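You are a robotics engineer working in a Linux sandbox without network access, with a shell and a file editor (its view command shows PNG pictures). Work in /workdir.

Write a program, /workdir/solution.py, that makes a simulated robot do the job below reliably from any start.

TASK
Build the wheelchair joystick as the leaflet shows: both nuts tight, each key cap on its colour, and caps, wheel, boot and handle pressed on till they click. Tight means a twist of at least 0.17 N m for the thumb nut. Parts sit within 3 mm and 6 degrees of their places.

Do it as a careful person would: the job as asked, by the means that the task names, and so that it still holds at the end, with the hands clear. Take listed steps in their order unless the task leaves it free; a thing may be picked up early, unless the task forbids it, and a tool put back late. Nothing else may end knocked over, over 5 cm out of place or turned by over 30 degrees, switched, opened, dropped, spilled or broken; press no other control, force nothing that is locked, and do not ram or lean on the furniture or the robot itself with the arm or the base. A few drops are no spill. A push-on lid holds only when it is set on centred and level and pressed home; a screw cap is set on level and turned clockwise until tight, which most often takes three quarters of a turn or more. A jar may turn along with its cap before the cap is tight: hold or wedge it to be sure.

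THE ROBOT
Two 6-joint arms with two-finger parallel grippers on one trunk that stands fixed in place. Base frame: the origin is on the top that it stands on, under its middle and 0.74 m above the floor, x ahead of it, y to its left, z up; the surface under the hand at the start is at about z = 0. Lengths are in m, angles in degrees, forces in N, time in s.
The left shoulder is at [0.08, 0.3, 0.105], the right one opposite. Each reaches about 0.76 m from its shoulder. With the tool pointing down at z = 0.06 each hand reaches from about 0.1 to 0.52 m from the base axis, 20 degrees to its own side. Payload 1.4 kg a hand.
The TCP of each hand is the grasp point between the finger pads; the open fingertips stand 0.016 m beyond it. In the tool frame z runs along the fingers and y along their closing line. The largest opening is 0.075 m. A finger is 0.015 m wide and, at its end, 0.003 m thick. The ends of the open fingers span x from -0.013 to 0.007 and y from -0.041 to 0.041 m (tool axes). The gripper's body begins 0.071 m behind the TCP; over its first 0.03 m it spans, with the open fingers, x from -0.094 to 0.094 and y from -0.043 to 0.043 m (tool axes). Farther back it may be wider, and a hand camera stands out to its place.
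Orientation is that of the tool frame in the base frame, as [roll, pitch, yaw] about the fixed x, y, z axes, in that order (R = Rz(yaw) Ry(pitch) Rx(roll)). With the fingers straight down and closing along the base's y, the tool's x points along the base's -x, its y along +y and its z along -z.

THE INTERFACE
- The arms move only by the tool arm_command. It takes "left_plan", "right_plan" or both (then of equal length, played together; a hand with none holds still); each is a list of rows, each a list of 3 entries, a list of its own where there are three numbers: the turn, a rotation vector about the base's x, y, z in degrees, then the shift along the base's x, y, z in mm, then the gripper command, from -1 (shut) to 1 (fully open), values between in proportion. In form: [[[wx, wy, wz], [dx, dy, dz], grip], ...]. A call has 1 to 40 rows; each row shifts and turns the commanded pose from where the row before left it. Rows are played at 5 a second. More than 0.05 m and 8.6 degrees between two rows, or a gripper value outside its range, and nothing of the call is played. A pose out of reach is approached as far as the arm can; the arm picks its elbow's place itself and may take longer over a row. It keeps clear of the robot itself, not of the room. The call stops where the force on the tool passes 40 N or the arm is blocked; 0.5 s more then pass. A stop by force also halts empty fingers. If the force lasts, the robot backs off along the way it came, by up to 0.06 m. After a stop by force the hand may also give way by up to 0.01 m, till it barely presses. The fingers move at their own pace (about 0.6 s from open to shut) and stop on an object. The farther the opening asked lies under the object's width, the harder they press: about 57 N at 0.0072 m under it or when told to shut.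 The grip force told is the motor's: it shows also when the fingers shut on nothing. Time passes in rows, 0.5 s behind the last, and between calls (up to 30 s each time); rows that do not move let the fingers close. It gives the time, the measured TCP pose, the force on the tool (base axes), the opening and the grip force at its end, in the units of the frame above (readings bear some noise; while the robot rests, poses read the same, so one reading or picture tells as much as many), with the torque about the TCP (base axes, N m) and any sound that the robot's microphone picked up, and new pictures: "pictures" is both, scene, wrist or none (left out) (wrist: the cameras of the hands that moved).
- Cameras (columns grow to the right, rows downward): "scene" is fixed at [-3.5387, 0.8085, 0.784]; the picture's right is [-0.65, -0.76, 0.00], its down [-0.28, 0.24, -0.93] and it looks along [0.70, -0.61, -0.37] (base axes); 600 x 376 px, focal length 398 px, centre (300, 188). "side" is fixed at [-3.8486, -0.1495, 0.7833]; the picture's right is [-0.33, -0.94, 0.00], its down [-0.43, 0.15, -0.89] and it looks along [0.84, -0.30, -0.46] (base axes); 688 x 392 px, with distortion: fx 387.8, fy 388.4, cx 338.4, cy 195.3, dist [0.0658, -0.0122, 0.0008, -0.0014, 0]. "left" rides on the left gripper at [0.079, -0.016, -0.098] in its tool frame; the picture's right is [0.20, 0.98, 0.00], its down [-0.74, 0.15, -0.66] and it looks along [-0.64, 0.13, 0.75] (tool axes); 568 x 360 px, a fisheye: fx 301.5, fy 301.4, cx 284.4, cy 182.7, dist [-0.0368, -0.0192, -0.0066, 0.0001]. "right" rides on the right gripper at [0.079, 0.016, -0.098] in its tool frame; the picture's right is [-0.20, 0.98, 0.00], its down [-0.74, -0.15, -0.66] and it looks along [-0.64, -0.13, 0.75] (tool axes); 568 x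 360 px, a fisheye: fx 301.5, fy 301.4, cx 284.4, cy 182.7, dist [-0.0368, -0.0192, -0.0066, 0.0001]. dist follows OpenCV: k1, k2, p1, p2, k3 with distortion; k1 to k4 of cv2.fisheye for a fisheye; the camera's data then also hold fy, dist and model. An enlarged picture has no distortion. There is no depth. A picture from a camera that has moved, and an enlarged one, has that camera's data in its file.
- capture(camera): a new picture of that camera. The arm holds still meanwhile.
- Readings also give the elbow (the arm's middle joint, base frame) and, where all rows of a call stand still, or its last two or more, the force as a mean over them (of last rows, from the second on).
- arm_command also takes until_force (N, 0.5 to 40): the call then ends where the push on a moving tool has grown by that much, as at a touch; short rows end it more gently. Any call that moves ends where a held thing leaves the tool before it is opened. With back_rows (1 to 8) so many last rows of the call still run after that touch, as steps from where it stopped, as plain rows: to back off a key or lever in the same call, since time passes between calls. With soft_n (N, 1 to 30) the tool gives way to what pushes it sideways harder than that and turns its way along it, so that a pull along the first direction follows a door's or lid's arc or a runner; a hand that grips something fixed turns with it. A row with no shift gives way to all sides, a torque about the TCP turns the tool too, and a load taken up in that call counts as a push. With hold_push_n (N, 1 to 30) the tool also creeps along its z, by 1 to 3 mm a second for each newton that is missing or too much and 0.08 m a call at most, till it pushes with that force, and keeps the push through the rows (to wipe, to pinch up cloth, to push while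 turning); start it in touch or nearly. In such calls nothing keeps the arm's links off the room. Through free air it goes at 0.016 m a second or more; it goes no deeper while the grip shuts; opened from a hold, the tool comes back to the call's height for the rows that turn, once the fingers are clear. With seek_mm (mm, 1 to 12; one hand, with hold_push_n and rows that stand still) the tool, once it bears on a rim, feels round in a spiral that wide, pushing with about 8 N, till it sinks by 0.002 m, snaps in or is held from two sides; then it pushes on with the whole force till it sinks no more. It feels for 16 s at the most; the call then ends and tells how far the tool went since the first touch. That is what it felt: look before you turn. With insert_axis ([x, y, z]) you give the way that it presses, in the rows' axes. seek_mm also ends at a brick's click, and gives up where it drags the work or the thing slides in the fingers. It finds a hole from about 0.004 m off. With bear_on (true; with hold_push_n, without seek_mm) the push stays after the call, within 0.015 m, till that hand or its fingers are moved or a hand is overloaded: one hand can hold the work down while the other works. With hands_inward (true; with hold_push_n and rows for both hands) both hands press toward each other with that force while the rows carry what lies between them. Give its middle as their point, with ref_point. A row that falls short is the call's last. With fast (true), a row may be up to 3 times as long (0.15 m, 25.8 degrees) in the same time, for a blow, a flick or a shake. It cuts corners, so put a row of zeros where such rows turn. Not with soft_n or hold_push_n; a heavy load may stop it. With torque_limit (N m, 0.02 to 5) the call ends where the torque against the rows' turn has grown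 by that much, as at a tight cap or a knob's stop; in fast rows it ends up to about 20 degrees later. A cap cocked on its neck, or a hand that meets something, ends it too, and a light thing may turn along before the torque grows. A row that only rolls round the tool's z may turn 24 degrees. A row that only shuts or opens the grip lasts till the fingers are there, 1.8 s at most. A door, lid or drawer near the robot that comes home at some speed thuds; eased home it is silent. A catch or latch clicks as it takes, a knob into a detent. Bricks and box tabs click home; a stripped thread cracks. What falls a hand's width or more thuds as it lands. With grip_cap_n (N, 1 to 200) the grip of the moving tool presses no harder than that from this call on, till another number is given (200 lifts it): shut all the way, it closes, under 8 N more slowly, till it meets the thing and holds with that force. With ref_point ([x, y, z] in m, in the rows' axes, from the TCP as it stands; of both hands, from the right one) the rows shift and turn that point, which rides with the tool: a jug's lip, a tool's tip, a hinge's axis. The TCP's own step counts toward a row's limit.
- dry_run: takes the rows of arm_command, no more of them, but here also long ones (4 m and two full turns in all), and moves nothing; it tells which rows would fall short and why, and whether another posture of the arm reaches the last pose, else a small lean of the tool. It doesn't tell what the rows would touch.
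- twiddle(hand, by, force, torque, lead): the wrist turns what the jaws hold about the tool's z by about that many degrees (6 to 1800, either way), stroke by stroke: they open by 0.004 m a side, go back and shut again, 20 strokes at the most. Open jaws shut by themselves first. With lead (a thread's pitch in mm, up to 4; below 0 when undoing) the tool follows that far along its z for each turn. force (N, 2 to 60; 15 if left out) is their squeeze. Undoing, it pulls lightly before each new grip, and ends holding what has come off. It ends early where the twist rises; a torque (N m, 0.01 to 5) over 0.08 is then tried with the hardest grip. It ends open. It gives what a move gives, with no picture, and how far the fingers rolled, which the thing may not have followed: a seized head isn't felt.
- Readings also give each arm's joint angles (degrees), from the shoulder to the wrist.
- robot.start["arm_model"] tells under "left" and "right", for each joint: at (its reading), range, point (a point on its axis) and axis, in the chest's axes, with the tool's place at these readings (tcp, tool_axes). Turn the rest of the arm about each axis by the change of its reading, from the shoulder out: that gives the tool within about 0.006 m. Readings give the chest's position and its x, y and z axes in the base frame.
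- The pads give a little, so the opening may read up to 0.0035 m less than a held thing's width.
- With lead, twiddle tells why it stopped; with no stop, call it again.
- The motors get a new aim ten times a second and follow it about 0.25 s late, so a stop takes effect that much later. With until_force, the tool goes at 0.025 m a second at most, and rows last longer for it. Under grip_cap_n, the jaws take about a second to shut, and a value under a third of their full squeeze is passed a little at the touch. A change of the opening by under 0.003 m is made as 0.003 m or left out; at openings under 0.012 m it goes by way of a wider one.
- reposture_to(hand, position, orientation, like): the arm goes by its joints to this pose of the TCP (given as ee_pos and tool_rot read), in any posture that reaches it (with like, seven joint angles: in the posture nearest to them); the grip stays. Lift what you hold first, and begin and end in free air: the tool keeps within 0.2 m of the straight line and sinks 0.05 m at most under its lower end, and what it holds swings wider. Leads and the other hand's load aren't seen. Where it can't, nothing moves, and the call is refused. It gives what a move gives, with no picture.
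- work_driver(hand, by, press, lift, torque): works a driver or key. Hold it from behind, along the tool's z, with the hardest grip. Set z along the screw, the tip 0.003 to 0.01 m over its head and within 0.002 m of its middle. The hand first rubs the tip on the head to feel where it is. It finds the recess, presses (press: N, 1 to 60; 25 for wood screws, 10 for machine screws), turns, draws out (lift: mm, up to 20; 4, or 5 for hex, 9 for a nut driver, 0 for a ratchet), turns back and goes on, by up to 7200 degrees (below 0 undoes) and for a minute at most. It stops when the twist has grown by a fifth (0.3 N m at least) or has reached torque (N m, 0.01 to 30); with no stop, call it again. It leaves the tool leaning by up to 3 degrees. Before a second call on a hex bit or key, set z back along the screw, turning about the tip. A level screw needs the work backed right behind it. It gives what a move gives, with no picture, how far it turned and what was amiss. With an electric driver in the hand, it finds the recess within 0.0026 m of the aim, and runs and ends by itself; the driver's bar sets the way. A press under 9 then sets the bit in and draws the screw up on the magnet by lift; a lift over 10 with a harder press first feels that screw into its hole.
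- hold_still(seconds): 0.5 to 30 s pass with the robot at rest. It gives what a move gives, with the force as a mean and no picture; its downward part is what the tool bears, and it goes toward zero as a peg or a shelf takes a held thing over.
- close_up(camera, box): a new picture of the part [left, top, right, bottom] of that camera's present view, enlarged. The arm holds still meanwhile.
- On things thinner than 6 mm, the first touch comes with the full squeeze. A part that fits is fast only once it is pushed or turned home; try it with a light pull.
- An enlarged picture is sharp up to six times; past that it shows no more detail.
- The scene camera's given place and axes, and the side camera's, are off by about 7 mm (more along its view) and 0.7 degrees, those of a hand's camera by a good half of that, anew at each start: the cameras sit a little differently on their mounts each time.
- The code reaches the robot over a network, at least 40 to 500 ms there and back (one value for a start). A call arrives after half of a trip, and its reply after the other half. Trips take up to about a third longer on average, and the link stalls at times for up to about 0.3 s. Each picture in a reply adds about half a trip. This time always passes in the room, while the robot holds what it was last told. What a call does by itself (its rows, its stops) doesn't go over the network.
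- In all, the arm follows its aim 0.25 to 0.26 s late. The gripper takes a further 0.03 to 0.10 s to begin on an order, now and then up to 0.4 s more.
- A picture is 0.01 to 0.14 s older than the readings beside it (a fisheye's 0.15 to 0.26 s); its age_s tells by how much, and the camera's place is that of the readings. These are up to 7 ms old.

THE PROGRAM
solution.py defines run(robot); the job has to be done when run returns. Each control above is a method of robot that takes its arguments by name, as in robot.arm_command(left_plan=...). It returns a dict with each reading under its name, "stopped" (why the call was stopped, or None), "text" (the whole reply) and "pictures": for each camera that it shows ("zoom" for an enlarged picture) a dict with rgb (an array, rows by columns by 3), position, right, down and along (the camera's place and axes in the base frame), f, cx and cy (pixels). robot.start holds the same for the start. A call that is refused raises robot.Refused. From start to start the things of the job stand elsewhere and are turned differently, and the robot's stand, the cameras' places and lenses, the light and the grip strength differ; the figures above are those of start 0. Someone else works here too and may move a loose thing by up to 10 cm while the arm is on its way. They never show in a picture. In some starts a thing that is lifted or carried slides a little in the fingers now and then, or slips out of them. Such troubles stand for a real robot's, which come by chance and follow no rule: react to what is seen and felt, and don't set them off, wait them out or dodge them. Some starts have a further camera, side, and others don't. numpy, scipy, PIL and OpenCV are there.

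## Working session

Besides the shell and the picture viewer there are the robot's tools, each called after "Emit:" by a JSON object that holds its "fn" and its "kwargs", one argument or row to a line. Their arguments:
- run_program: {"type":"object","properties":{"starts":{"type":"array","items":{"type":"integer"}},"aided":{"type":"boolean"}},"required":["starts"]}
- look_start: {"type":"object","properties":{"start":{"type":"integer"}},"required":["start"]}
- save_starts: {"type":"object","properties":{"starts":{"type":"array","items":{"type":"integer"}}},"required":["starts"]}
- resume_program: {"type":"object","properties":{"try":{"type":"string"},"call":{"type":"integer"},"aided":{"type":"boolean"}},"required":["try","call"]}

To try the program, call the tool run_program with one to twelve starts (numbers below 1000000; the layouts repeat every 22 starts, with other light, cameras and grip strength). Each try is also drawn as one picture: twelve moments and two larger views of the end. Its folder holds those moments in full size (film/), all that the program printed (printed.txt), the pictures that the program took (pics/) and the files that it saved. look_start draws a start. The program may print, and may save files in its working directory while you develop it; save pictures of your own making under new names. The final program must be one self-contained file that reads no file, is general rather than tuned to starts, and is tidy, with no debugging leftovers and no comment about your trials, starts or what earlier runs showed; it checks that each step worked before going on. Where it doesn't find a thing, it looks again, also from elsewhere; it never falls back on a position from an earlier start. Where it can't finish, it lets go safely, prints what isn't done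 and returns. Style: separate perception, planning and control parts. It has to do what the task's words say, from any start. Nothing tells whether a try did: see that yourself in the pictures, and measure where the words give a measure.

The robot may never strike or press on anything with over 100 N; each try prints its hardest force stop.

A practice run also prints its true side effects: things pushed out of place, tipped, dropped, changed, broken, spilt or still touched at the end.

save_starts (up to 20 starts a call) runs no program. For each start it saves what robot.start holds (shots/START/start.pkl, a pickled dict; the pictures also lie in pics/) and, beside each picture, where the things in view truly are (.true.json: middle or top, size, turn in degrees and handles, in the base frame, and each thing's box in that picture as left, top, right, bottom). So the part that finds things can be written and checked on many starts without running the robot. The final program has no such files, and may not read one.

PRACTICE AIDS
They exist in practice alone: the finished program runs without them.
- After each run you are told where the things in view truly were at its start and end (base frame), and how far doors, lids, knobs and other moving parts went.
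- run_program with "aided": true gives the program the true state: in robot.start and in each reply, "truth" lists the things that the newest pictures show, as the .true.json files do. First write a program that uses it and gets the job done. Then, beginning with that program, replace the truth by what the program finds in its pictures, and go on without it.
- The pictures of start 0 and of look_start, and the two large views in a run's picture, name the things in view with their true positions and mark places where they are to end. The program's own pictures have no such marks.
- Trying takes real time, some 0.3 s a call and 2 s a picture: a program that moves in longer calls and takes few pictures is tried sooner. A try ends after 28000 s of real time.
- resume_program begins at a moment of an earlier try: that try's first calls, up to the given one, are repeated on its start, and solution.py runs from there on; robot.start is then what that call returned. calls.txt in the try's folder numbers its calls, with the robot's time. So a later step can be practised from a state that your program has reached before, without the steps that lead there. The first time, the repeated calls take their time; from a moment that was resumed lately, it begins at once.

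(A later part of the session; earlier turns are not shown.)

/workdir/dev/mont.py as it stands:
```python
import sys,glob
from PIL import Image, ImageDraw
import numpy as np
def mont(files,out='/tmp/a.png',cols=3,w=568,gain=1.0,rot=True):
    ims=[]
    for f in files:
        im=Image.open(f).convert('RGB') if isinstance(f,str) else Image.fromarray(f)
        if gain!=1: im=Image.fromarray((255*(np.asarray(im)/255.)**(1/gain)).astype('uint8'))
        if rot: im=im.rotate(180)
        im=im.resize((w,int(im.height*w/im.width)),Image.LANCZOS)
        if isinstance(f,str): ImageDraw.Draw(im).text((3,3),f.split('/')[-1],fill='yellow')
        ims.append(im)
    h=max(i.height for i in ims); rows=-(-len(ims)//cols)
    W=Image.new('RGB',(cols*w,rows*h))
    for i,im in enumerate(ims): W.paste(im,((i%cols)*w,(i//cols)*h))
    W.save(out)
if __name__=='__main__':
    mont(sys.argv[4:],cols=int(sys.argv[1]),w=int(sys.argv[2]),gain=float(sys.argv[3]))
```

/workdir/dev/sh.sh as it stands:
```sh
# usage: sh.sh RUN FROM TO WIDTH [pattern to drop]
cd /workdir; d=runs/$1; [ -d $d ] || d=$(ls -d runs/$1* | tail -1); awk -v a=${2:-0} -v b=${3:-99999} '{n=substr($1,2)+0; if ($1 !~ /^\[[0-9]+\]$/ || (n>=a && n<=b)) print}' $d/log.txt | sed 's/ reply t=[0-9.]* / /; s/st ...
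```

Emit:
{"fn": "run_program", "kwargs": {
  "starts": [0,1,2,3,5,8,9,10,11,12,14,18],
  "aided": true
}}

```text
start 0: the program ran to its end; ended at 1988 s after 910 calls; force stops 0; side effects: none; picture: runs/034_start0/film.png
truly, at the start (base frame, m): joystick case middle [0.325, -0.176, 0.028], turned -42.0 degrees; stick unit middle [0.326, 0.008, 0.043], turned -148.0 degrees; circuit board middle [0.197, -0.264, 0.01], turned -77.0 degrees; joystick cover middle [0.17, 0.143, 0.01], turned 47.0 degrees; thumb nut middle [0.382, -0.024, 0.007], turned 34.0 degrees; key cap middle [0.542, -0.228, 0.006], turned -103.0 degrees; key cap middle [0.278, -0.427, 0.006], turned 45.0 degrees; key cap middle [0.234, -0.186, 0.006], turned -28.0 degrees; speed wheel middle [0.341, -0.057, 0.008], turned -101.0 degrees; rubber boot middle [0.424, -0.304, 0.013], turned 68.0 degrees; stick handle middle [0.522, -0.163, 0.014], turned -64.0 degrees; calculator middle [0.24, 0.382, 0.01], turned -53.0 degrees; joystick leaflet middle [0.555, 0.013, 0.133], turned -47.0 degrees
truly, at the end (base frame, m): joystick case middle [0.276, -0.505, 0.028], turned -50.0 degrees; stick unit middle [0.295, -0.528, 0.047], turned 40.0 degrees; circuit board middle [0.256, -0.481, 0.018], turned -49.0 degrees; joystick cover middle [0.276, -0.505, 0.043], turned -50.0 degrees; thumb nut middle [0.326, -0.564, 0.05], turned -23.0 degrees; thumb nut middle [0.227, -0.446, 0.05], turned -9.0 degrees; key cap middle [0.268, -0.496, 0.05], turned 113.0 degrees; key cap middle [0.254, -0.507, 0.05], turned -18.0 degrees; speed wheel middle [0.248, -0.472, 0.053], turned 175.0 degrees; rubber boot middle [0.295, -0.528, 0.057], turned 18.0 degrees; stick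 handle middle [0.295, -0.528, 0.099], turned 136.0 degrees; calculator middle [0.24, 0.382, 0.01], turned -53.0 degrees
Setback with the circuit board: the circuit board is not where it was.
Setback with the thumb nut: the cover is not where it was.
Setback with the thumb nut: the cover is not where it was.
calls 910 clock 1987.8 cpu 187

start 1: the program ran to its end; ended at 2167 s after 993 calls; force stops 0; side effects: none; picture: runs/034_start1/film.png
truly, at the start (base frame, m): joystick case middle [0.259, -0.133, 0.028], turned 10.0 degrees; stick unit middle [0.327, -0.038, 0.043], turned 76.0 degrees; circuit board middle [0.121, 0.031, 0.01], turned 59.0 degrees; joystick cover middle [0.291, 0.203, 0.01], turned 178.0 degrees; thumb nut middle [0.264, 0.093, 0.007], turned 131.0 degrees; thumb nut middle [0.382, -0.442, 0.007], turned 5.0 degrees; key cap middle [0.437, -0.317, 0.006], turned -53.0 degrees; key cap middle [0.353, 0.04, 0.006], turned 94.0 degrees; speed wheel middle [0.409, -0.112, 0.008], turned 61.0 degrees; stick handle middle [0.393, -0.028, 0.014], turned -179.0 degrees; calculator middle [0.64, 0.4, 0.01], turned -98.0 degrees; joystick leaflet middle [0.599, 0.025, 0.133], turned -94.0 degrees; ruler middle [0.66, -0.47, 0.002], turned -82.0 degrees
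truly, at the end (base frame, m): joystick case middle [0.279, -0.48, 0.028], turned -47.0 degrees; stick unit middle [0.299, -0.501, 0.047], turned -47.0 degrees; circuit board middle [0.258, -0.457, 0.018], turned -47.0 degrees; joystick cover middle [0.28, -0.479, 0.043], turned -47.0 degrees; thumb nut middle [0.332, -0.536, 0.05], turned -17.0 degrees; thumb nut middle [0.227, -0.423, 0.05], turned -47.0 degrees; key cap middle [0.285, -0.458, 0.05], turned -13.0 degrees; key cap middle [0.271, -0.471, 0.05], turned -65.0 degrees; key cap middle [0.258, -0.483, 0.05], turned 90.0 degrees; speed wheel middle [0.25, -0.448, 0.053], turned -22.0 degrees; rubber boot middle [0.3, -0.501, 0.057], turned 73.0 degrees; stick handle middle [0.299, -0.501, 0.099], turned 137.0 degrees; target ball middle [0.233, 0.792, 0.035], turned -90.0 degrees
Setback with the thumb nut: the thumb nut does not go into its seat.
calls 993 clock 2167.0 cpu 173

start 2: the program ran to its end; ended at 3009 s after 1496 calls; force stops 0; side effects: none; picture: runs/034_start2/film.png
truly, at the start (base frame, m): joystick case middle [0.193, -0.2, 0.028], turned 72.0 degrees; stick unit middle [0.239, 0.143, 0.043], turned 21.0 degrees; circuit board middle [0.058, -0.117, 0.01], turned -137.0 degrees; joystick cover middle [0.25, -0.04, 0.01], turned -44.0 degrees; thumb nut middle [0.398, -0.272, 0.007], turned -173.0 degrees; thumb nut middle [0.315, -0.457, 0.007], turned -131.0 degrees; key cap middle [0.557, -0.36, 0.006], turned -164.0 degrees; key cap middle [0.409, -0.172, 0.006], turned 176.0 degrees; key cap middle [0.365, -0.144, 0.006], turned 96.0 degrees; speed wheel middle [0.316, -0.342, 0.008], turned -131.0 degrees; rubber boot middle [0.32, -0.256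, 0.013], turned -92.0 degrees; stick handle middle [0.52, -0.294, 0.014], turned -152.0 degrees; calculator middle [0.24, 0.382, 0.01], turned -53.0 degrees; joystick leaflet middle [0.533, -0.003, 0.133], turned -45.0 degrees
truly, at the end (base frame, m): joystick case middle [0.273, -0.522, 0.028], turned -40.0 degrees; stick unit middle [0.295, -0.541, 0.047], turned 50.0 degrees; circuit board middle [0.248, -0.502, 0.018], turned -39.0 degrees; joystick cover middle [0.273, -0.522, 0.043], turned -40.0 degrees; thumb nut middle [0.213, -0.473, 0.05], turned 111.0 degrees; thumb nut middle [0.332, -0.571, 0.05], turned -165.0 degrees; key cap middle [0.339, -0.452, 0.007], turned -120.0 degrees; key cap middle [0.264, -0.514, 0.05], turned -155.0 degrees; key cap middle [0.252, -0.528, 0.05], turned 123.0 degrees; speed wheel middle [0.316, -0.342, 0.008], turned -131.0 degrees; rubber boot middle [0.32, -0.256, 0.013], turned -92.0 degrees; stick handle middle [0.52, -0.294, 0.014], turned -152.0 degrees; calculator middle [0.24, 0.382, 0.01], turned -53.0 degrees
Setback with the stick unit: the stick unit does not go into its seat.
Setback with the cover: the cover is not where it was.
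Setback with the red cap: a straight move is out of reach.
Setback with the red cap: the red cap is not where it was.
Setback with the red cap: the red cap does not go into its seat.
Setback with the red cap: the red cap does not go into its seat.
Setback with the red cap: the red cap does not go into its seat.
Setback with the red cap: the red cap does not go into its seat.
Stopped: the red cap could not be fitted. Not done: red cap, speed wheel, rubber boot, handle.
calls 1496 clock 3008.4 cpu 199

start 3: the program ran to its end; ended at 636 s after 251 calls; force stops 0; side effects: none; picture: runs/034_start3/film.png
truly, at the start (base frame, m): joystick case middle [0.171, -0.207, 0.028], turned -89.0 degrees; stick unit middle [0.354, -0.334, 0.043], turned -40.0 degrees; circuit board middle [0.28, -0.164, 0.01], turned 127.0 degrees; joystick cover middle [0.37, 0.092, 0.01], turned -101.0 degrees; thumb nut middle [0.312, -0.075, 0.007], turned -149.0 degrees; thumb nut middle [0.377, -0.391, 0.007], turned -2.0 degrees; key cap middle [0.379, -0.24, 0.006], turned 95.0 degrees; key cap middle [0.256, -0.259, 0.006], turned -75.0 degrees; speed wheel middle [0.355, -0.134, 0.008], turned 124.0 degrees; rubber boot middle [0.391, -0.072, 0.013], turned -137.0 degrees; joystick leaflet middle [0.563, -0.101, 0.133], turned -90.0 degrees; calculator middle [0.64, 0.3, 0.01], turned -98.0 degrees; ruler middle [0.66, -0.57, 0.002], turned -82.0 degrees; target ball middle [0.233, 0.692, 0.035], turned -90.0 degrees
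truly, at the end (base frame, m): joystick case middle [0.171, -0.207, 0.028], turned -89.0 degrees; stick unit middle [0.354, -0.334, 0.043], turned -40.0 degrees; circuit board middle [0.28, -0.164, 0.01], turned 127.0 degrees; joystick cover middle [0.37, 0.092, 0.01], turned -101.0 degrees; thumb nut middle [0.312, -0.075, 0.007], turned -149.0 degrees; thumb nut middle [0.377, -0.391, 0.007], turned -2.0 degrees; key cap middle [0.379, -0.24, 0.006], turned 95.0 degrees; key cap middle [0.256, -0.259, 0.006], turned -75.0 degrees; key cap middle [0.155, -0.384, 0.006], turned -8.0 degrees; speed wheel middle [0.355, -0.134, 0.008], turned 124.0 degrees; rubber boot middle [0.391, -0.072, 0.013], turned -137.0 degrees; stick handle middle [0.124, -0.461, 0.014], turned -95.0 degrees; target ball middle [0.233, 0.692, 0.035], turned -90.0 degrees; target ball middle [0.157, 0.736, 0.035], turned -90.0 degrees; target ball middle [0.233, 0.78, 0.035], turned -90.0 degrees; ball holder middle [0.195, 0.78, 0.006], turned -90.0 degrees
Setback with the circuit board: the case cannot be brought within reach.
Setback with the circuit board: the case cannot be brought within reach.
Setback with the circuit board: the case cannot be brought within reach.
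Setback with the circuit board: the case cannot be brought within reach.
Setback with the circuit board: the case cannot be brought within reach.
Setback with the circuit board: the case cannot be brought within reach.
Stopped: the circuit board could not be fitted. Not done: circuit board, stick unit, cover, thumb nut, thumb nut, green cap, yellow cap, red cap, speed wheel, rubber boot, handle.
calls 251 clock 636.0 cpu 162

start 5: the program ran to its end; ended at 2134 s after 974 calls; force stops 0; side effects: none; picture: runs/034_start5/film.png
truly, at the start (base frame, m): joystick case middle [0.272, -0.135, 0.028], turned 76.0 degrees; stick unit middle [0.048, -0.077, 0.043], turned -112.0 degrees; joystick cover middle [0.191, -0.047, 0.01], turned -138.0 degrees; key cap middle [0.297, -0.296, 0.006], turned 6.0 degrees; key cap middle [0.472, -0.195, 0.006], turned 82.0 degrees; key cap middle [0.401, -0.24, 0.006], turned -93.0 degrees; speed wheel middle [0.244, -0.339, 0.008], turned -26.0 degrees; rubber boot middle [0.267, -0.396, 0.013], turned -151.0 degrees; stick handle middle [0.442, -0.332, 0.014], turned 103.0 degrees; calculator middle [0.24, 0.382, 0.01], turned -53.0 degrees; joystick leaflet middle [0.461, 0.051, 0.133], turned -58.0 degrees
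truly, at the end (base frame, m): joystick case middle [0.306, -0.173, 0.028], turned 28.0 degrees; stick unit middle [0.332, -0.159, 0.047], turned 118.0 degrees; joystick cover middle [0.306, -0.173, 0.043], turned 28.0 degrees; thumb nut middle [0.238, -0.209, 0.05], turned -152.0 degrees; thumb nut middle [0.374, -0.137, 0.05], turned -85.0 degrees; key cap middle [0.287, -0.162, 0.05], turned 120.0 degrees; key cap middle [0.296, -0.178, 0.05], turned -128.0 degrees; key cap middle [0.304, -0.194, 0.05], turned 14.0 degrees; speed wheel middle [0.268, -0.193, 0.053], turned 18.0 degrees; rubber boot middle [0.333, -0.159, 0.057], turned -85.0 degrees; stick handle middle [0.332, -0.159, 0.099], turned -150.0 degrees; calculator middle [0.24, 0.382, 0.01], turned -53.0 degrees; joystick leaflet middle [0.461, 0.051, 0.133], turned -58.0 degrees
Setback with the thumb nut: something keeps the fingers from the thumb nut.
Setback with the thumb nut: something keeps the fingers from the thumb nut.
calls 974 clock 2134.0 cpu 229

start 8: the program ran to its end; ended at 2313 s after 1331 calls; force stops 0; side effects: none; picture: runs/034_start8/film.png
truly, at the start (base frame, m): joystick case middle [0.19, -0.096, 0.028], turned 11.0 degrees; stick unit middle [0.379, -0.319, 0.043], turned 122.0 degrees; joystick cover middle [0.356, 0.051, 0.01], turned -82.0 degrees; thumb nut middle [0.196, -0.388, 0.007], turned -104.0 degrees; key cap middle [0.327, -0.292, 0.006], turned 41.0 degrees; key cap middle [0.422, -0.193, 0.006], turned -133.0 degrees; rubber boot middle [0.302, -0.455, 0.013], turned 144.0 degrees; stick handle middle [0.261, -0.633, 0.014], turned -81.0 degrees; joystick leaflet middle [0.585, -0.26, 0.133], turned -79.0 degrees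; calculator middle [0.64, 0.2, 0.01], turned -98.0 degrees; target ball middle [0.233, 0.592, 0.035], turned -90.0 degrees; cone holder middle [0.355, 0.69, 0.011], turned -90.0 degrees; target ball middle [0.157, 0.636, 0.035], turned -90.0 degrees; target ball middle [0.233, 0.68, 0.035], turned -90.0 degrees; ball holder middle [0.195, 0.68, 0.006], turned -90.0 degrees
truly, at the end (base frame, m): joystick case middle [0.345, -0.388, 0.028], turned -18.0 degrees; stick unit middle [0.34, -0.208, 0.043], turned 108.0 degrees; circuit board middle [0.314, -0.379, 0.018], turned -18.0 degrees; joystick cover middle [0.356, 0.051, 0.01], turned -82.0 degrees; thumb nut middle [0.14, -0.457, 0.007], turned -32.0 degrees; thumb nut middle [0.196, -0.388, 0.007], turned -104.0 degrees; key cap middle [0.327, -0.292, 0.006], turned 41.0 degrees; key cap middle [0.422, -0.193, 0.006], turned -133.0 degrees; key cap middle [0.113, -0.398, 0.006], turned 172.0 degrees; speed wheel middle [0.097, -0.562, 0.008], turned 11.0 degrees; rubber boot middle [0.302, -0.455, 0.013], turned 144.0 degrees; stick handle middle [0.261, -0.633, 0.014], turned -81.0 degrees; target ball middle [0.233, 0.592, 0.035], turned -90.0 degrees; target ball middle [0.157, 0.636, 0.035], turned -90.0 degrees; target ball middle [0.233, 0.68, 0.035], turned -90.0 degrees; ball holder middle [0.195, 0.68, 0.006], turned -90.0 degrees
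Setback with the stick unit: the stick unit does not go into its seat.
Setback with the stick unit: the stick unit does not go into its seat.
Setback with the stick unit: the stick unit does not go into its seat.
Setback with the stick unit: the stick unit does not go into its seat.
Setback with the stick unit: the stick unit does not go into its seat.
Setback with the stick unit: the stick unit does not go into its seat.
Stopped: the stick unit could not be fitted. Not done: stick unit, cover, thumb nut, thumb nut, green cap, yellow cap, red cap, speed wheel, rubber boot, handle.
calls 1331 clock 2313.2 cpu 146

start 9: the program ran to its end; ended at 1990 s after 943 calls; force stops 2, the hardest at 40 N; side effects: none; picture: runs/034_start9/film.png
truly, at the start (base frame, m): joystick case middle [0.356, -0.21, 0.028], turned -49.0 degrees; stick unit middle [0.121, 0.028, 0.043], turned -40.0 degrees; circuit board middle [0.358, -0.056, 0.01], turned -143.0 degrees; joystick cover middle [0.239, 0.023, 0.01], turned 123.0 degrees; thumb nut middle [0.23, -0.127, 0.007], turned -3.0 degrees; thumb nut middle [0.559, -0.333, 0.007], turned 116.0 degrees; key cap middle [0.245, -0.275, 0.006], turned 140.0 degrees; key cap middle [0.203, -0.288, 0.006], turned 67.0 degrees; speed wheel middle [0.421, -0.378, 0.008], turned -140.0 degrees; rubber boot middle [0.187, -0.347, 0.013], turned 124.0 degrees; stick handle middle [0.495, -0.393, 0.014], turned -46.0 degrees; calculator middle [0.24, 0.382, 0.01], turned -53.0 degrees; joystick leaflet middle [0.542, 0.02, 0.133], turned -33.0 degrees
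truly, at the end (base frame, m): joystick case middle [0.278, -0.503, 0.028], turned -49.0 degrees; stick unit middle [0.298, -0.526, 0.047], turned -49.0 degrees; circuit board middle [0.257, -0.48, 0.018], turned -49.0 degrees; joystick cover middle [0.279, -0.504, 0.043], turned -49.0 degrees; thumb nut middle [0.228, -0.445, 0.05], turned -123.0 degrees; thumb nut middle [0.329, -0.561, 0.05], turned 154.0 degrees; key cap middle [0.284, -0.483, 0.05], turned 167.0 degrees; key cap middle [0.271, -0.495, 0.05], turned 54.0 degrees; key cap middle [0.257, -0.506, 0.05], turned -71.0 degrees; speed wheel middle [0.25, -0.471, 0.053], turned 176.0 degrees; rubber boot middle [0.298, -0.526, 0.057], turned 159.0 degrees; stick handle middle [0.298, -0.526, 0.099], turned -47.0 degrees; calculator middle [0.24, 0.382, 0.01], turned -53.0 degrees
Setback with the handle: the handle is not where it was.
Setback with the handle: the handle slipped out of the fingers.
Setback with the handle: the hand was stopped.
calls 943 clock 1989.8 cpu 184

start 10: the program ran to its end; ended at 1808 s after 800 calls; force stops 0; side effects: none; picture: runs/034_start10/film.png
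truly, at the start (base frame, m): joystick case middle [0.24, -0.334, 0.028], turned -36.0 degrees; stick unit middle [0.357, -0.137, 0.043], turned 131.0 degrees; joystick cover middle [0.205, 0.057, 0.01], turned 76.0 degrees; thumb nut middle [0.624, -0.34, 0.007], turned 21.0 degrees; key cap middle [0.529, -0.383, 0.006], turned -25.0 degrees; key cap middle [0.451, -0.206, 0.006], turned 37.0 degrees; speed wheel middle [0.309, -0.249, 0.008], turned -71.0 degrees; rubber boot middle [0.271, -0.529, 0.013], turned 2.0 degrees; stick handle middle [0.388, -0.276, 0.014], turned 29.0 degrees; calculator middle [0.24, 0.311, 0.01], turned -53.0 degrees; joystick leaflet middle [0.548, -0.058, 0.133], turned -49.0 degrees
truly, at the end (base frame, m): joystick case middle [0.316, -0.413, 0.028], turned -22.0 degrees; stick unit middle [0.344, -0.424, 0.047], turned 68.0 degrees; circuit board middle [0.287, -0.401, 0.018], turned -22.0 degrees; joystick cover middle [0.317, -0.413, 0.043], turned -22.0 degrees; thumb nut middle [0.388, -0.442, 0.05], turned -29.0 degrees; thumb nut middle [0.245, -0.385, 0.05], turned -179.0 degrees; key cap middle [0.312, -0.392, 0.05], turned 154.0 degrees; key cap middle [0.306, -0.409, 0.05], turned -100.0 degrees; key cap middle [0.299, -0.425, 0.05], turned 68.0 degrees; speed wheel middle [0.277, -0.397, 0.053], turned -110.0 degrees; rubber boot middle [0.345, -0.424, 0.057], turned 31.0 degrees; stick handle middle [0.344, -0.424, 0.099], turned 155.0 degrees; calculator middle [0.24, 0.311, 0.01], turned -53.0 degrees
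Setback with the circuit board: the circuit board is not where it was.
calls 800 clock 1807.8 cpu 154

start 11: the program ran to its end; ended at 1818 s after 823 calls; force stops 0; side effects: none; picture: runs/034_start11/film.png
truly, at the start (base frame, m): joystick case middle [0.261, -0.168, 0.028], turned -85.0 degrees; circuit board middle [0.116, -0.028, 0.01], turned -130.0 degrees; joystick cover middle [0.35, 0.004, 0.01], turned -2.0 degrees; thumb nut middle [0.275, -0.363, 0.007], turned 144.0 degrees; thumb nut middle [0.185, -0.318, 0.007], turned -113.0 degrees; key cap middle [0.33, -0.21, 0.006], turned 36.0 degrees; key cap middle [0.323, -0.096, 0.006], turned -124.0 degrees; key cap middle [0.466, -0.489, 0.006], turned 84.0 degrees; speed wheel middle [0.349, -0.165, 0.008], turned 123.0 degrees; rubber boot middle [0.34, -0.264, 0.013], turned 166.0 degrees; stick handle middle [0.414, -0.198, 0.014], turned 143.0 degrees; joystick leaflet middle [0.599, -0.137, 0.133], turned -91.0 degrees; calculator middle [0.64, 0.3, 0.01], turned -98.0 degrees; ruler middle [0.66, -0.57, 0.002], turned -82.0 degrees; target ball middle [0.233, 0.692, 0.035], turned -90.0 degrees
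truly, at the end (base frame, m): joystick case middle [0.241, -0.524, 0.028], turned -53.0 degrees; stick unit middle [0.259, -0.548, 0.047], turned 127.0 degrees; circuit board middle [0.222, -0.499, 0.018], turned -54.0 degrees; joystick cover middle [0.242, -0.524, 0.043], turned -53.0 degrees; thumb nut middle [0.194, -0.463, 0.05], turned 84.0 degrees; thumb nut middle [0.287, -0.586, 0.05], turned -125.0 degrees; key cap middle [0.249, -0.504, 0.05], turned 27.0 degrees; key cap middle [0.234, -0.515, 0.05], turned -132.0 degrees; key cap middle [0.22, -0.525, 0.05], turned 150.0 degrees; speed wheel middle [0.216, -0.49, 0.053], turned 19.0 degrees; rubber boot middle [0.26, -0.548, 0.057], turned 97.0 degrees; stick handle middle [0.259, -0.548, 0.099], turned 122.0 degrees; target ball middle [0.233, 0.692, 0.035], turned -90.0 degrees; target ball middle [0.157, 0.736, 0.035], turned -90.0 degrees; target ball middle [0.233, 0.78, 0.035], turned -90.0 degrees; ball holder middle [0.195, 0.78, 0.006], turned -90.0 degrees
calls 823 clock 1818.0 cpu 171

start 12: the program ran to its end; ended at 2481 s after 1141 calls; force stops 0; side effects: none; picture: runs/034_start12/film.png
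truly, at the start (base frame, m): joystick case middle [0.128, 0.15, 0.028], turned 7.0 degrees; stick unit middle [0.151, 0.307, 0.043], turned -30.0 degrees; circuit board middle [0.307, 0.199, 0.01], turned 2.0 degrees; joystick cover middle [0.313, 0.408, 0.01], turned -27.0 degrees; thumb nut middle [0.316, 0.259, 0.007], turned 132.0 degrees; thumb nut middle [0.166, -0.059, 0.007], turned -116.0 degrees; key cap middle [0.267, 0.105, 0.006], turned 133.0 degrees; key cap middle [0.376, 0.272, 0.006], turned 165.0 degrees; key cap middle [0.318, -0.1, 0.006], turned -69.0 degrees; speed wheel middle [0.418, -0.113, 0.008], turned 35.0 degrees; rubber boot middle [0.419, 0.207, 0.013], turned 147.0 degrees; stick handle middle [0.245, -0.19, 0.014], turned -169.0 degrees; joystick leaflet middle [0.603, 0.16, 0.133], turned -79.0 degrees; ruler middle [0.66, -0.27, 0.002], turned -82.0 degrees; calculator middle [0.64, 0.6, 0.01], turned -98.0 degrees
truly, at the end (base frame, m): joystick case middle [0.356, -0.307, 0.028], turned 0.0 degrees; stick unit middle [0.386, -0.307, 0.047], turned -90.0 degrees; circuit board middle [0.324, -0.307, 0.018], turned -1.0 degrees; joystick cover middle [0.355, -0.307, 0.043], turned 0.0 degrees; thumb nut middle [0.433, -0.307, 0.05], turned -18.0 degrees; thumb nut middle [0.279, -0.307, 0.05], turned 144.0 degrees; key cap middle [0.343, -0.289, 0.05], turned 134.0 degrees; key cap middle [0.343, -0.307, 0.05], turned 137.0 degrees; key cap middle [0.343, -0.325, 0.05], turned -15.0 degrees; speed wheel middle [0.312, -0.307, 0.053], turned 13.0 degrees; rubber boot middle [0.385, -0.307, 0.057], turned 48.0 degrees; stick handle middle [0.386, -0.307, 0.099], turned -179.0 degrees
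Setback with the stick unit: the stick unit does not go into its seat.
calls 1141 clock 2480.6 cpu 171

start 14: the program ran to its end; ended at 1982 s after 1029 calls; force stops 0; side effects: none; picture: runs/034_start14/film.png
truly, at the start (base frame, m): joystick case middle [0.302, -0.042, 0.028], turned 179.0 degrees; stick unit middle [0.26, 0.292, 0.043], turned 178.0 degrees; circuit board middle [0.105, 0.116, 0.01], turned 115.0 degrees; joystick cover middle [0.389, 0.201, 0.01], turned 104.0 degrees; thumb nut middle [0.134, -0.076, 0.007], turned 63.0 degrees; thumb nut middle [0.138, -0.032, 0.007], turned -96.0 degrees; key cap middle [0.216, -0.166, 0.006], turned 150.0 degrees; key cap middle [0.311, 0.037, 0.006], turned -136.0 degrees; key cap middle [0.316, -0.19, 0.006], turned 72.0 degrees; speed wheel middle [0.281, -0.232, 0.008], turned -132.0 degrees; rubber boot middle [0.368, -0.164, 0.013], turned -38.0 degrees; stick handle middle [0.326, -0.325, 0.014], turned 177.0 degrees; joystick leaflet middle [0.591, 0.12, 0.133], turned -93.0 degrees; ruler middle [0.66, -0.37, 0.002], turned -82.0 degrees; calculator middle [0.64, 0.5, 0.01], turned -98.0 degrees
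truly, at the end (base frame, m): joystick case middle [0.308, -0.423, 0.028], turned -20.0 degrees; stick unit middle [0.336, -0.434, 0.047], turned 70.0 degrees; joystick cover middle [0.309, -0.423, 0.043], turned -20.0 degrees; thumb nut middle [0.38, -0.449, 0.05], turned -66.0 degrees; thumb nut middle [0.236, -0.396, 0.05], turned 143.0 degrees; key cap middle [0.303, -0.402, 0.05], turned 178.0 degrees; key cap middle [0.297, -0.419, 0.05], turned -125.0 degrees; key cap middle [0.291, -0.436, 0.05], turned 115.0 degrees; speed wheel middle [0.268, -0.409, 0.053], turned -168.0 degrees; rubber boot middle [0.337, -0.434, 0.057], turned -82.0 degrees; stick handle middle [0.336, -0.434, 0.099], turned 170.0 degrees
Setback with the thumb nut: the thumb nut does not go into its seat.
calls 1029 clock 1982.5 cpu 165

start 18: the program ran to its end; ended at 1895 s after 875 calls; force stops 0; side effects: none; picture: runs/034_start18/film.png
truly, at the start (base frame, m): joystick case middle [0.238, 0.188, 0.028], turned 0.0 degrees; stick unit middle [0.366, 0.153, 0.043], turned 60.0 degrees; circuit board middle [0.244, 0.299, 0.01], turned 117.0 degrees; joystick cover middle [0.261, 0.515, 0.01], turned -101.0 degrees; thumb nut middle [0.388, 0.038, 0.007], turned -43.0 degrees; thumb nut middle [0.255, -0.132, 0.007], turned -9.0 degrees; key cap middle [0.169, -0.162, 0.006], turned -134.0 degrees; key cap middle [0.319, 0.062, 0.006], turned -128.0 degrees; key cap middle [0.367, -0.065, 0.006], turned 82.0 degrees; speed wheel middle [0.345, 0.018, 0.008], turned 179.0 degrees; rubber boot middle [0.432, -0.16, 0.013], turned -43.0 degrees; stick handle middle [0.075, -0.069, 0.014], turned 26.0 degrees; joystick leaflet middle [0.56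, 0.125, 0.133], turned -91.0 degrees; ruler middle [0.66, -0.27, 0.002], turned -82.0 degrees; calculator middle [0.64, 0.6, 0.01], turned -98.0 degrees
truly, at the end (base frame, m): joystick case middle [0.326, -0.35, 0.028], turned -11.0 degrees; stick unit middle [0.355, -0.356, 0.047], turned -101.0 degrees; circuit board middle [0.295, -0.345, 0.018], turned -12.0 degrees; joystick cover middle [0.326, -0.351, 0.043], turned -11.0 degrees; thumb nut middle [0.402, -0.365, 0.05], turned -111.0 degrees; thumb nut middle [0.251, -0.336, 0.05], turned -88.0 degrees; key cap middle [0.317, -0.331, 0.05], turned -112.0 degrees; key cap middle [0.314, -0.349, 0.05], turned -148.0 degrees; key cap middle [0.311, -0.366, 0.05], turned 120.0 degrees; speed wheel middle [0.284, -0.343, 0.053], turned 125.0 degrees; rubber boot middle [0.355, -0.357, 0.057], turned -49.0 degrees; stick handle middle [0.355, -0.356, 0.099], turned 166.0 degrees
Setback with the thumb nut: the thumb nut is not where it was.
calls 875 clock 1894.4 cpu 173
```

```bash
cd /workdir; for s in 2 3 8; do echo == $s; grep -E "FOUND|TAKE|PUT|STEP|SETBACK|found" runs/034_start$s/log.txt | cut -c1-170 | sed 's/  */ /g' | head -70; done
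```

```text
== 2
[134] found [('cover', array([234.47, -43.94, 0.03]), False), ('case', array([ 173.76, -201.91, -0.65]), False), ('circuit board', array([ 41.04, -115.82, -0.15]),
[135] TAKE case [ 173.76 -201.91 -0.65] right 0 0 75.000
[144] PUT case [ 252.04 -537.13 0. ] -41.000
[153] STEP circuit board
[154] TAKE circuit board [ 41.04 -115.82 -0.15] right 0 -15 40.000
[165] PUT circuit board [ 392.67 -370.79 0. ] -12.000
[176] TAKE circuit board [ 393.13 -371.81 0.17] right 0 0 40.000
[208] STEP stick unit
[211] TAKE stick unit [228.85 139.11 -0.18] left 270 0 32.000
[220] PUT stick unit [122.61 54.43 0. ] 50.000
[231] TAKE stick unit [123.04 54.17 -0.23] right 270 0 32.000
[413] SETBACK the stick unit does not go into its seat
[432] PUT stick unit [ 367.7 -388.3 0. ] -16.000
[440] STEP stick unit
[441] TAKE stick unit [ 367.56 -389.33 -0.11] right 0 0 32.000
[471] STEP cover
[476] TAKE cover [234.47 -43.94 0.03] right 0 0 75.000
[479] SETBACK the cover is not where it was
[498] FOUND cover [291.41 -42.77 -0.82] -45.427
[498] STEP cover
[503] TAKE cover [291.41 -42.77 -0.82] right 0 0 75.000
[548] STEP thumb nut
[549] TAKE thumb nut [ 376.28 -279.01 -0.11] right 0 0 43.500
[679] STEP thumb nut
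[680] TAKE thumb nut [ 288.99 -462.1 -0.04] right 315 0 43.500
[821] STEP green cap
[822] TAKE green cap [ 346.69 -150.62 -0.09] right 0 0 36.000
[854] STEP yellow cap
[855] TAKE yellow cap [ 388.97 -179.52 0.13] right 0 0 36.000
[889] STEP red cap
[890] TAKE red cap [ 532.16 -371.02 -0.04] right 270 0 36.000
[898] SETBACK a straight move is out of reach
[917] FOUND red cap [ 498.84 -361.44 -0.07] -2.848
[917] STEP red cap
[918] TAKE red cap [ 498.84 -361.44 -0.07] right 330 0 36.000
[921] SETBACK the red cap is not where it was
[940] FOUND red cap [ 498.59 -361.43 -0.07] -1.680
[940] STEP red cap
[941] TAKE red cap [ 498.59 -361.43 -0.07] right 15 0 36.000
[1062] SETBACK the red cap does not go into its seat
[1082] FOUND lying handle [ 499.65 -305.19 -0.06] 24.388
[1082] PUT red cap [ 314.51 -459.08 0. ] -122.000
[1090] STEP red cap
[1091] TAKE red cap [ 316.09 -459.06 0.08] right 90 0 36.000
[1204] SETBACK the red cap does not go into its seat
[1224] PUT red cap [ 314.51 -459.08 0. ] -122.000
[1232] STEP red cap
[1233] TAKE red cap [ 315.28 -458.79 0.05] right 90 0 36.000
[1347] SETBACK the red cap does not go into its seat
[1367] PUT red cap [ 314.51 -459.08 0. ] -122.000
[1375] STEP red cap
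[1376] TAKE red cap [ 314.25 -457.29 0.05] right 90 0 36.000
[1485] SETBACK the red cap does not go into its seat
[1486] PUT red cap [ 314.51 -459.08 0. ] -122.000
== 3
[136] found [('cover', array([363.62, 97.42, 0.11]), False), ('case', array([ 169.24, -204.97, -0.22]), False), ('circuit board', array([ 277.14, -160.29, 0.06]),
[139] SETBACK the case cannot be brought within reach
[160] SETBACK the case cannot be brought within reach
[182] SETBACK the case cannot be brought within reach
[204] SETBACK the case cannot be brought within reach
[226] SETBACK the case cannot be brought within reach
[248] SETBACK the case cannot be brought within reach
== 8
[122] found [('cover', array([347.1 , 60.68, -0.01]), False), ('case', array([187.09, -93.53, -0.25]), False), ('circuit board', array([ 159.89, -210.58, 0.24]), Fa
[123] TAKE case [187.09 -93.53 -0.25] right 0 0 75.000
[132] PUT case [ 354.81 -378.94 0. ] -15.000
[140] STEP circuit board
[143] TAKE circuit board [ 159.89 -210.58 0.24] right 0 -15 40.000
[152] PUT circuit board [ 290.01 -107.16 0. ] 40.000
[161] TAKE circuit board [ 289.45 -105.81 0.16] right 0 0 40.000
[218] STEP stick unit
[219] TAKE stick unit [ 384.92 -308.62 0.22] right 0 0 32.000
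[376] SETBACK the stick unit does not go into its seat
[392] FOUND lying handle [ 280.25 -627.83 -0.04] 105.601
[392] PUT stick unit [ 244.9 -536.4 0. ] -52.000
[400] STEP stick unit
[401] TAKE stick unit [ 244.15 -535.86 0.02] right 0 0 32.000
[562] SETBACK the stick unit does not go into its seat
[578] PUT stick unit [ 244.9 -536.4 0. ] -52.000
[586] STEP stick unit
[587] TAKE stick unit [ 246.03 -537.76 -0.22] right 0 0 32.000
[742] SETBACK the stick unit does not go into its seat
[758] PUT stick unit [ 244.9 -536.4 0. ] -52.000
[766] STEP stick unit
[767] TAKE stick unit [ 245.12 -536.02 -0.12] right 0 0 32.000
[943] SETBACK the stick unit does not go into its seat
[959] PUT stick unit [ 244.9 -536.4 0. ] -52.000
[967] STEP stick unit
[968] TAKE stick unit [ 243.57 -536.17 -0.19] right 0 0 32.000
[1130] SETBACK the stick unit does not go into its seat
[1146] PUT stick unit [ 244.9 -536.4 0. ] -52.000
[1154] STEP stick unit
[1155] TAKE stick unit [ 244.52 -534.72 0.02] right 0 0 32.000
[1320] SETBACK the stick unit does not go into its seat
[1321] PUT stick unit [ 342.11 -197.39 0. ] 20.000
```

```bash
cd /workdir && sh dev/sh.sh 034_start8 219 290 230 "candidate|right z|miss"; sh dev/sh.sh 034_start8 290 376 230 "candidate|right z|miss|TRUTH" | tr '\n' ' ' | cut -c1-2500
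```

```text
[219] TAKE stick unit [384.92 -308.62 0.22] right 0 0 32.000
[222] look stick unit [0.14 -0.07 -0.52 -0.24 1. -0.62] 0.793 0.760 225.642 z -0.401
[228] TRUTH stick unit [378. -319. 43.] yaw 122.000 tilt 0 moved [-1. 0. 0.]
[229] in hand stick unit firm [-0.02 -0.13 0.04 -0.33 -0.36 -0.04] 0.886 slid [-0.02 -0.13 0.04 -0.33 -0.36 -0.04] 0.886
[230] TRUTH stick unit [379. -319. 67.] yaw 122.000 tilt 0 moved [1. 0. 24.]
[232] TRUTH stick unit [375. -397. 103.] yaw 73.000 tilt 0 moved [-4. -78. 36.]
[233] in hand stick unit firm [0.02 -0.17 0.08 0.57 0.23 -1.21] 0.857 slid [0.02 -0.17 0.08 0.57 0.23 -1.21] 0.857
[234] look case [-0.02 0.04 -0.34 -1.71 -0.35 0.16] 1.000 1.000 242.641 z -0.554
[235] TRUTH stick unit [372. -397. 100.] yaw 72.000 tilt 1 moved [-3. 0. -3.]
[236] TRUTH stick unit [373. -397. 60.] yaw 72.000 tilt 0 moved [1. 0. -40.]
[237] in hand stick unit firm [-0.02 -1.73 -0.01 0.5 -0.01 -0.99] 0.702 slid [-0.03 0.6 0.16 0.21 -0.17 0.25] 0.839
[237] look case [0.1 0.08 0.13 0.61 0.13 -0.23] 1.000 1.000 227.150 z -0.779
[238] TRUTH stick unit [375. -398. 55.] yaw 72.000 tilt 2 moved [2. -1. -5.]
[239] TRUTH stick unit [375. -398. 52.] yaw 72.000 tilt 2 moved [0. 0. -3.]
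[239] sunk to 7.489 of 5.250
[240] TRUTH stick unit [375. -398. 47.] yaw 72.000 tilt 2 moved [0. 0. -5.]
[241] TRUTH stick unit [375. -398. 48.] yaw 72.000 tilt 2 moved [0. 0. 1.]
[241] felt 4 3.159
[242] TRUTH stick unit [375. -398. 47.] yaw 72.000 tilt 2 moved [0. 0. -1.]
[242] sunk to 2.772 of -0.500
[244] felt 4 2.682
[246] felt 9 2.783
[247] TRUTH stick unit [376. -397. 54.] yaw 72.000 tilt 2 moved [1. 1. 7.]
[248] TRUTH stick unit [376. -397. 55.] yaw 72.000 tilt 2 moved [0. 0. 1.]
[249] TRUTH stick unit [375. -397. 51.] yaw 72.000 tilt 2 moved [-1. 0. -4.]
[249] sunk to 6.177 of 5.250
[250] TRUTH stick unit [375. -397. 47.] yaw 72.000 tilt 2 moved [0. 0. -4.]
[250] sunk to 2.790 of -0.500
[252] felt 4 2.693
[254] felt 9 2.811
[255] TRUTH stick unit [375. -397. 56.] yaw 72.000 tilt 1 moved [0. 0. 9.]
[256] TRUTH stick unit [375. -398. 56.] yaw 72.000 tilt 1 moved [0. -1. 0.]
[257] TRUTH stick unit [375. -399. 55.] yaw 72.000 tilt 1 moved [0. -1. -1.]
[258] TRUTH stick unit [375. -398. 53.] yaw 72.000 tilt 2 moved [0. 1. -2.]
[258] sunk to 8.492 of 5.250
[259] TRUTH stick unit [375. -398. 47.] yaw 72.000 tilt 2 moved [0. 0. -6.]
[260] TRUTH stick unit [375. -398. 48.] yaw 73.000 tilt 2 moved [0. 0. 1.]
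[260] felt 4 3.960
[261] TRUTH stick unit [375. -398. 47.] yaw 73.000 tilt 2 moved [0. 0. -1.]
[261] sunk to 2.676 of -0.500
[263] felt 4 2.680
[265] felt 9 2.887
[266] TRUTH stick unit [374. -398. 52.] yaw 73.000 tilt 2 moved [-1. 0. 5.]
[267] TRUTH stick unit [376. -399. 57.] yaw 73.000 tilt 1 moved [2. -1. 5.]
[269] TRUTH stick unit [377. -399. 55.] yaw 73.000 tilt 1 moved [1. 0. -2.]
[269] sunk to 10.406 of 5.250
[271] felt 4 10.327
[272] TRUTH stick unit [375. -398. 56.] yaw 72.000 tilt 1 moved [-2. 1. 1.]
[273] TRUTH stick unit [376. -398. 54.] yaw 72.000 tilt 2 moved [1. 0. -2.]
[274] TRUTH stick unit [374. -398. 55.] yaw 72.000 tilt 2 moved [-2. 0. 1.]
[275] TRUTH stick unit [375. -398. 52.] yaw 72.000 tilt 2 moved [1. 0. -3.]
[275] sunk to 7.145 of 5.250
[276] TRUTH stick unit [375. -398. 47.] yaw 72.000 tilt 2 moved [0. 0. -5.]
[277] TRUTH stick unit [375. -398. 49.] yaw 72.000 tilt 2 moved [0. 0. 2.]
[277] felt 4 4.617
[278] TRUTH stick unit [375. -398. 47.] yaw 72.000 tilt 2 moved [0. 0. -2.]
[278] sunk to 2.740 of -0.500
[280] felt 4 2.741
[282] felt 9 2.643
[283] TRUTH stick unit [374. -398. 51.] yaw 72.000 tilt 2 moved [-1. 0. 4.]
[284] TRUTH stick unit [377. -398. 58.] yaw 72.000 tilt 1 moved [3. 0. 7.]
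[285] TRUTH stick unit [377. -398. 56.] yaw 72.000 tilt 2 moved [0. 0. -2.]
[286] TRUTH stick unit [376. -398. 56.] yaw 72.000 tilt 2 moved [-1. 0. 0.]
[287] TRUTH stick unit [376. -397. 55.] yaw 72.000 tilt 2 moved [0. 1. -1.]
[288] TRUTH stick unit [377. -398. 58.] yaw 72.000 tilt 1 moved [1. -1. 3.]
[289] TRUTH stick unit [378. -398. 57.] yaw 72.000 tilt 1 moved [1. 0. -1.]
[290] TRUTH stick unit [377. -398. 55.] yaw 72.000 tilt 1 moved [-1. 0. -2.]
[290] sunk to 10.324 of 5.250

[290] sunk to 10.324 of 5.250 [292] felt 4 10.321 [297] sunk to 6.872 of 5.250 [299] felt 4 4.357 [300] sunk to 2.970 of -0.500 [302] felt 4 2.780 [304] felt 9 2.780 [312] sunk to 9.162 of 5.250 [314] felt 4 3.421 [315] sunk to 3.131 of -0.500 [317] felt 4 2.740 [319] felt 9 3.053 [327] sunk to 10.291 of 5.250 [329] felt 4 10.311 [335] sunk to 8.062 of 5.250 [337] felt 4 3.341 [338] sunk to 2.948 of -0.500 [340] felt 4 2.748 [342] felt 9 3.047 [349] sunk to 8.163 of 5.250 [351] felt 4 3.442 [352] sunk to 2.947 of -0.500 [354] felt 4 2.959 [356] felt 9 3.259 [361] sunk to 10.351 of 5.250 [363] felt 4 10.526 [369] sunk to 5.990 of 5.250 [370] sunk to 2.504 of -0.500 [372] felt 4 2.508 [374] felt 9 2.144 [376] SETBACK the stick unit does not go into its seat  
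```

```bash
cd /workdir && cd runs/034_start8; ls ov_2[2-9]* ov_4[0-3]* | tr '\n' ' '; python3 ../../dev/mont.py 4 420 1.5 $(ls ov_2[2-9][0-9]_* | head -8)
```

```text
ov_222_17.jpg ov_229_18.jpg ov_233_19.jpg ov_234_20.jpg ov_237_21.jpg ov_237_22.jpg ov_400_24.jpg ov_404_25.jpg ov_409_26.jpg ov_413_27.jpg ov_414_28.jpg ov_419_29.jpg ov_419_30.jpg 
```

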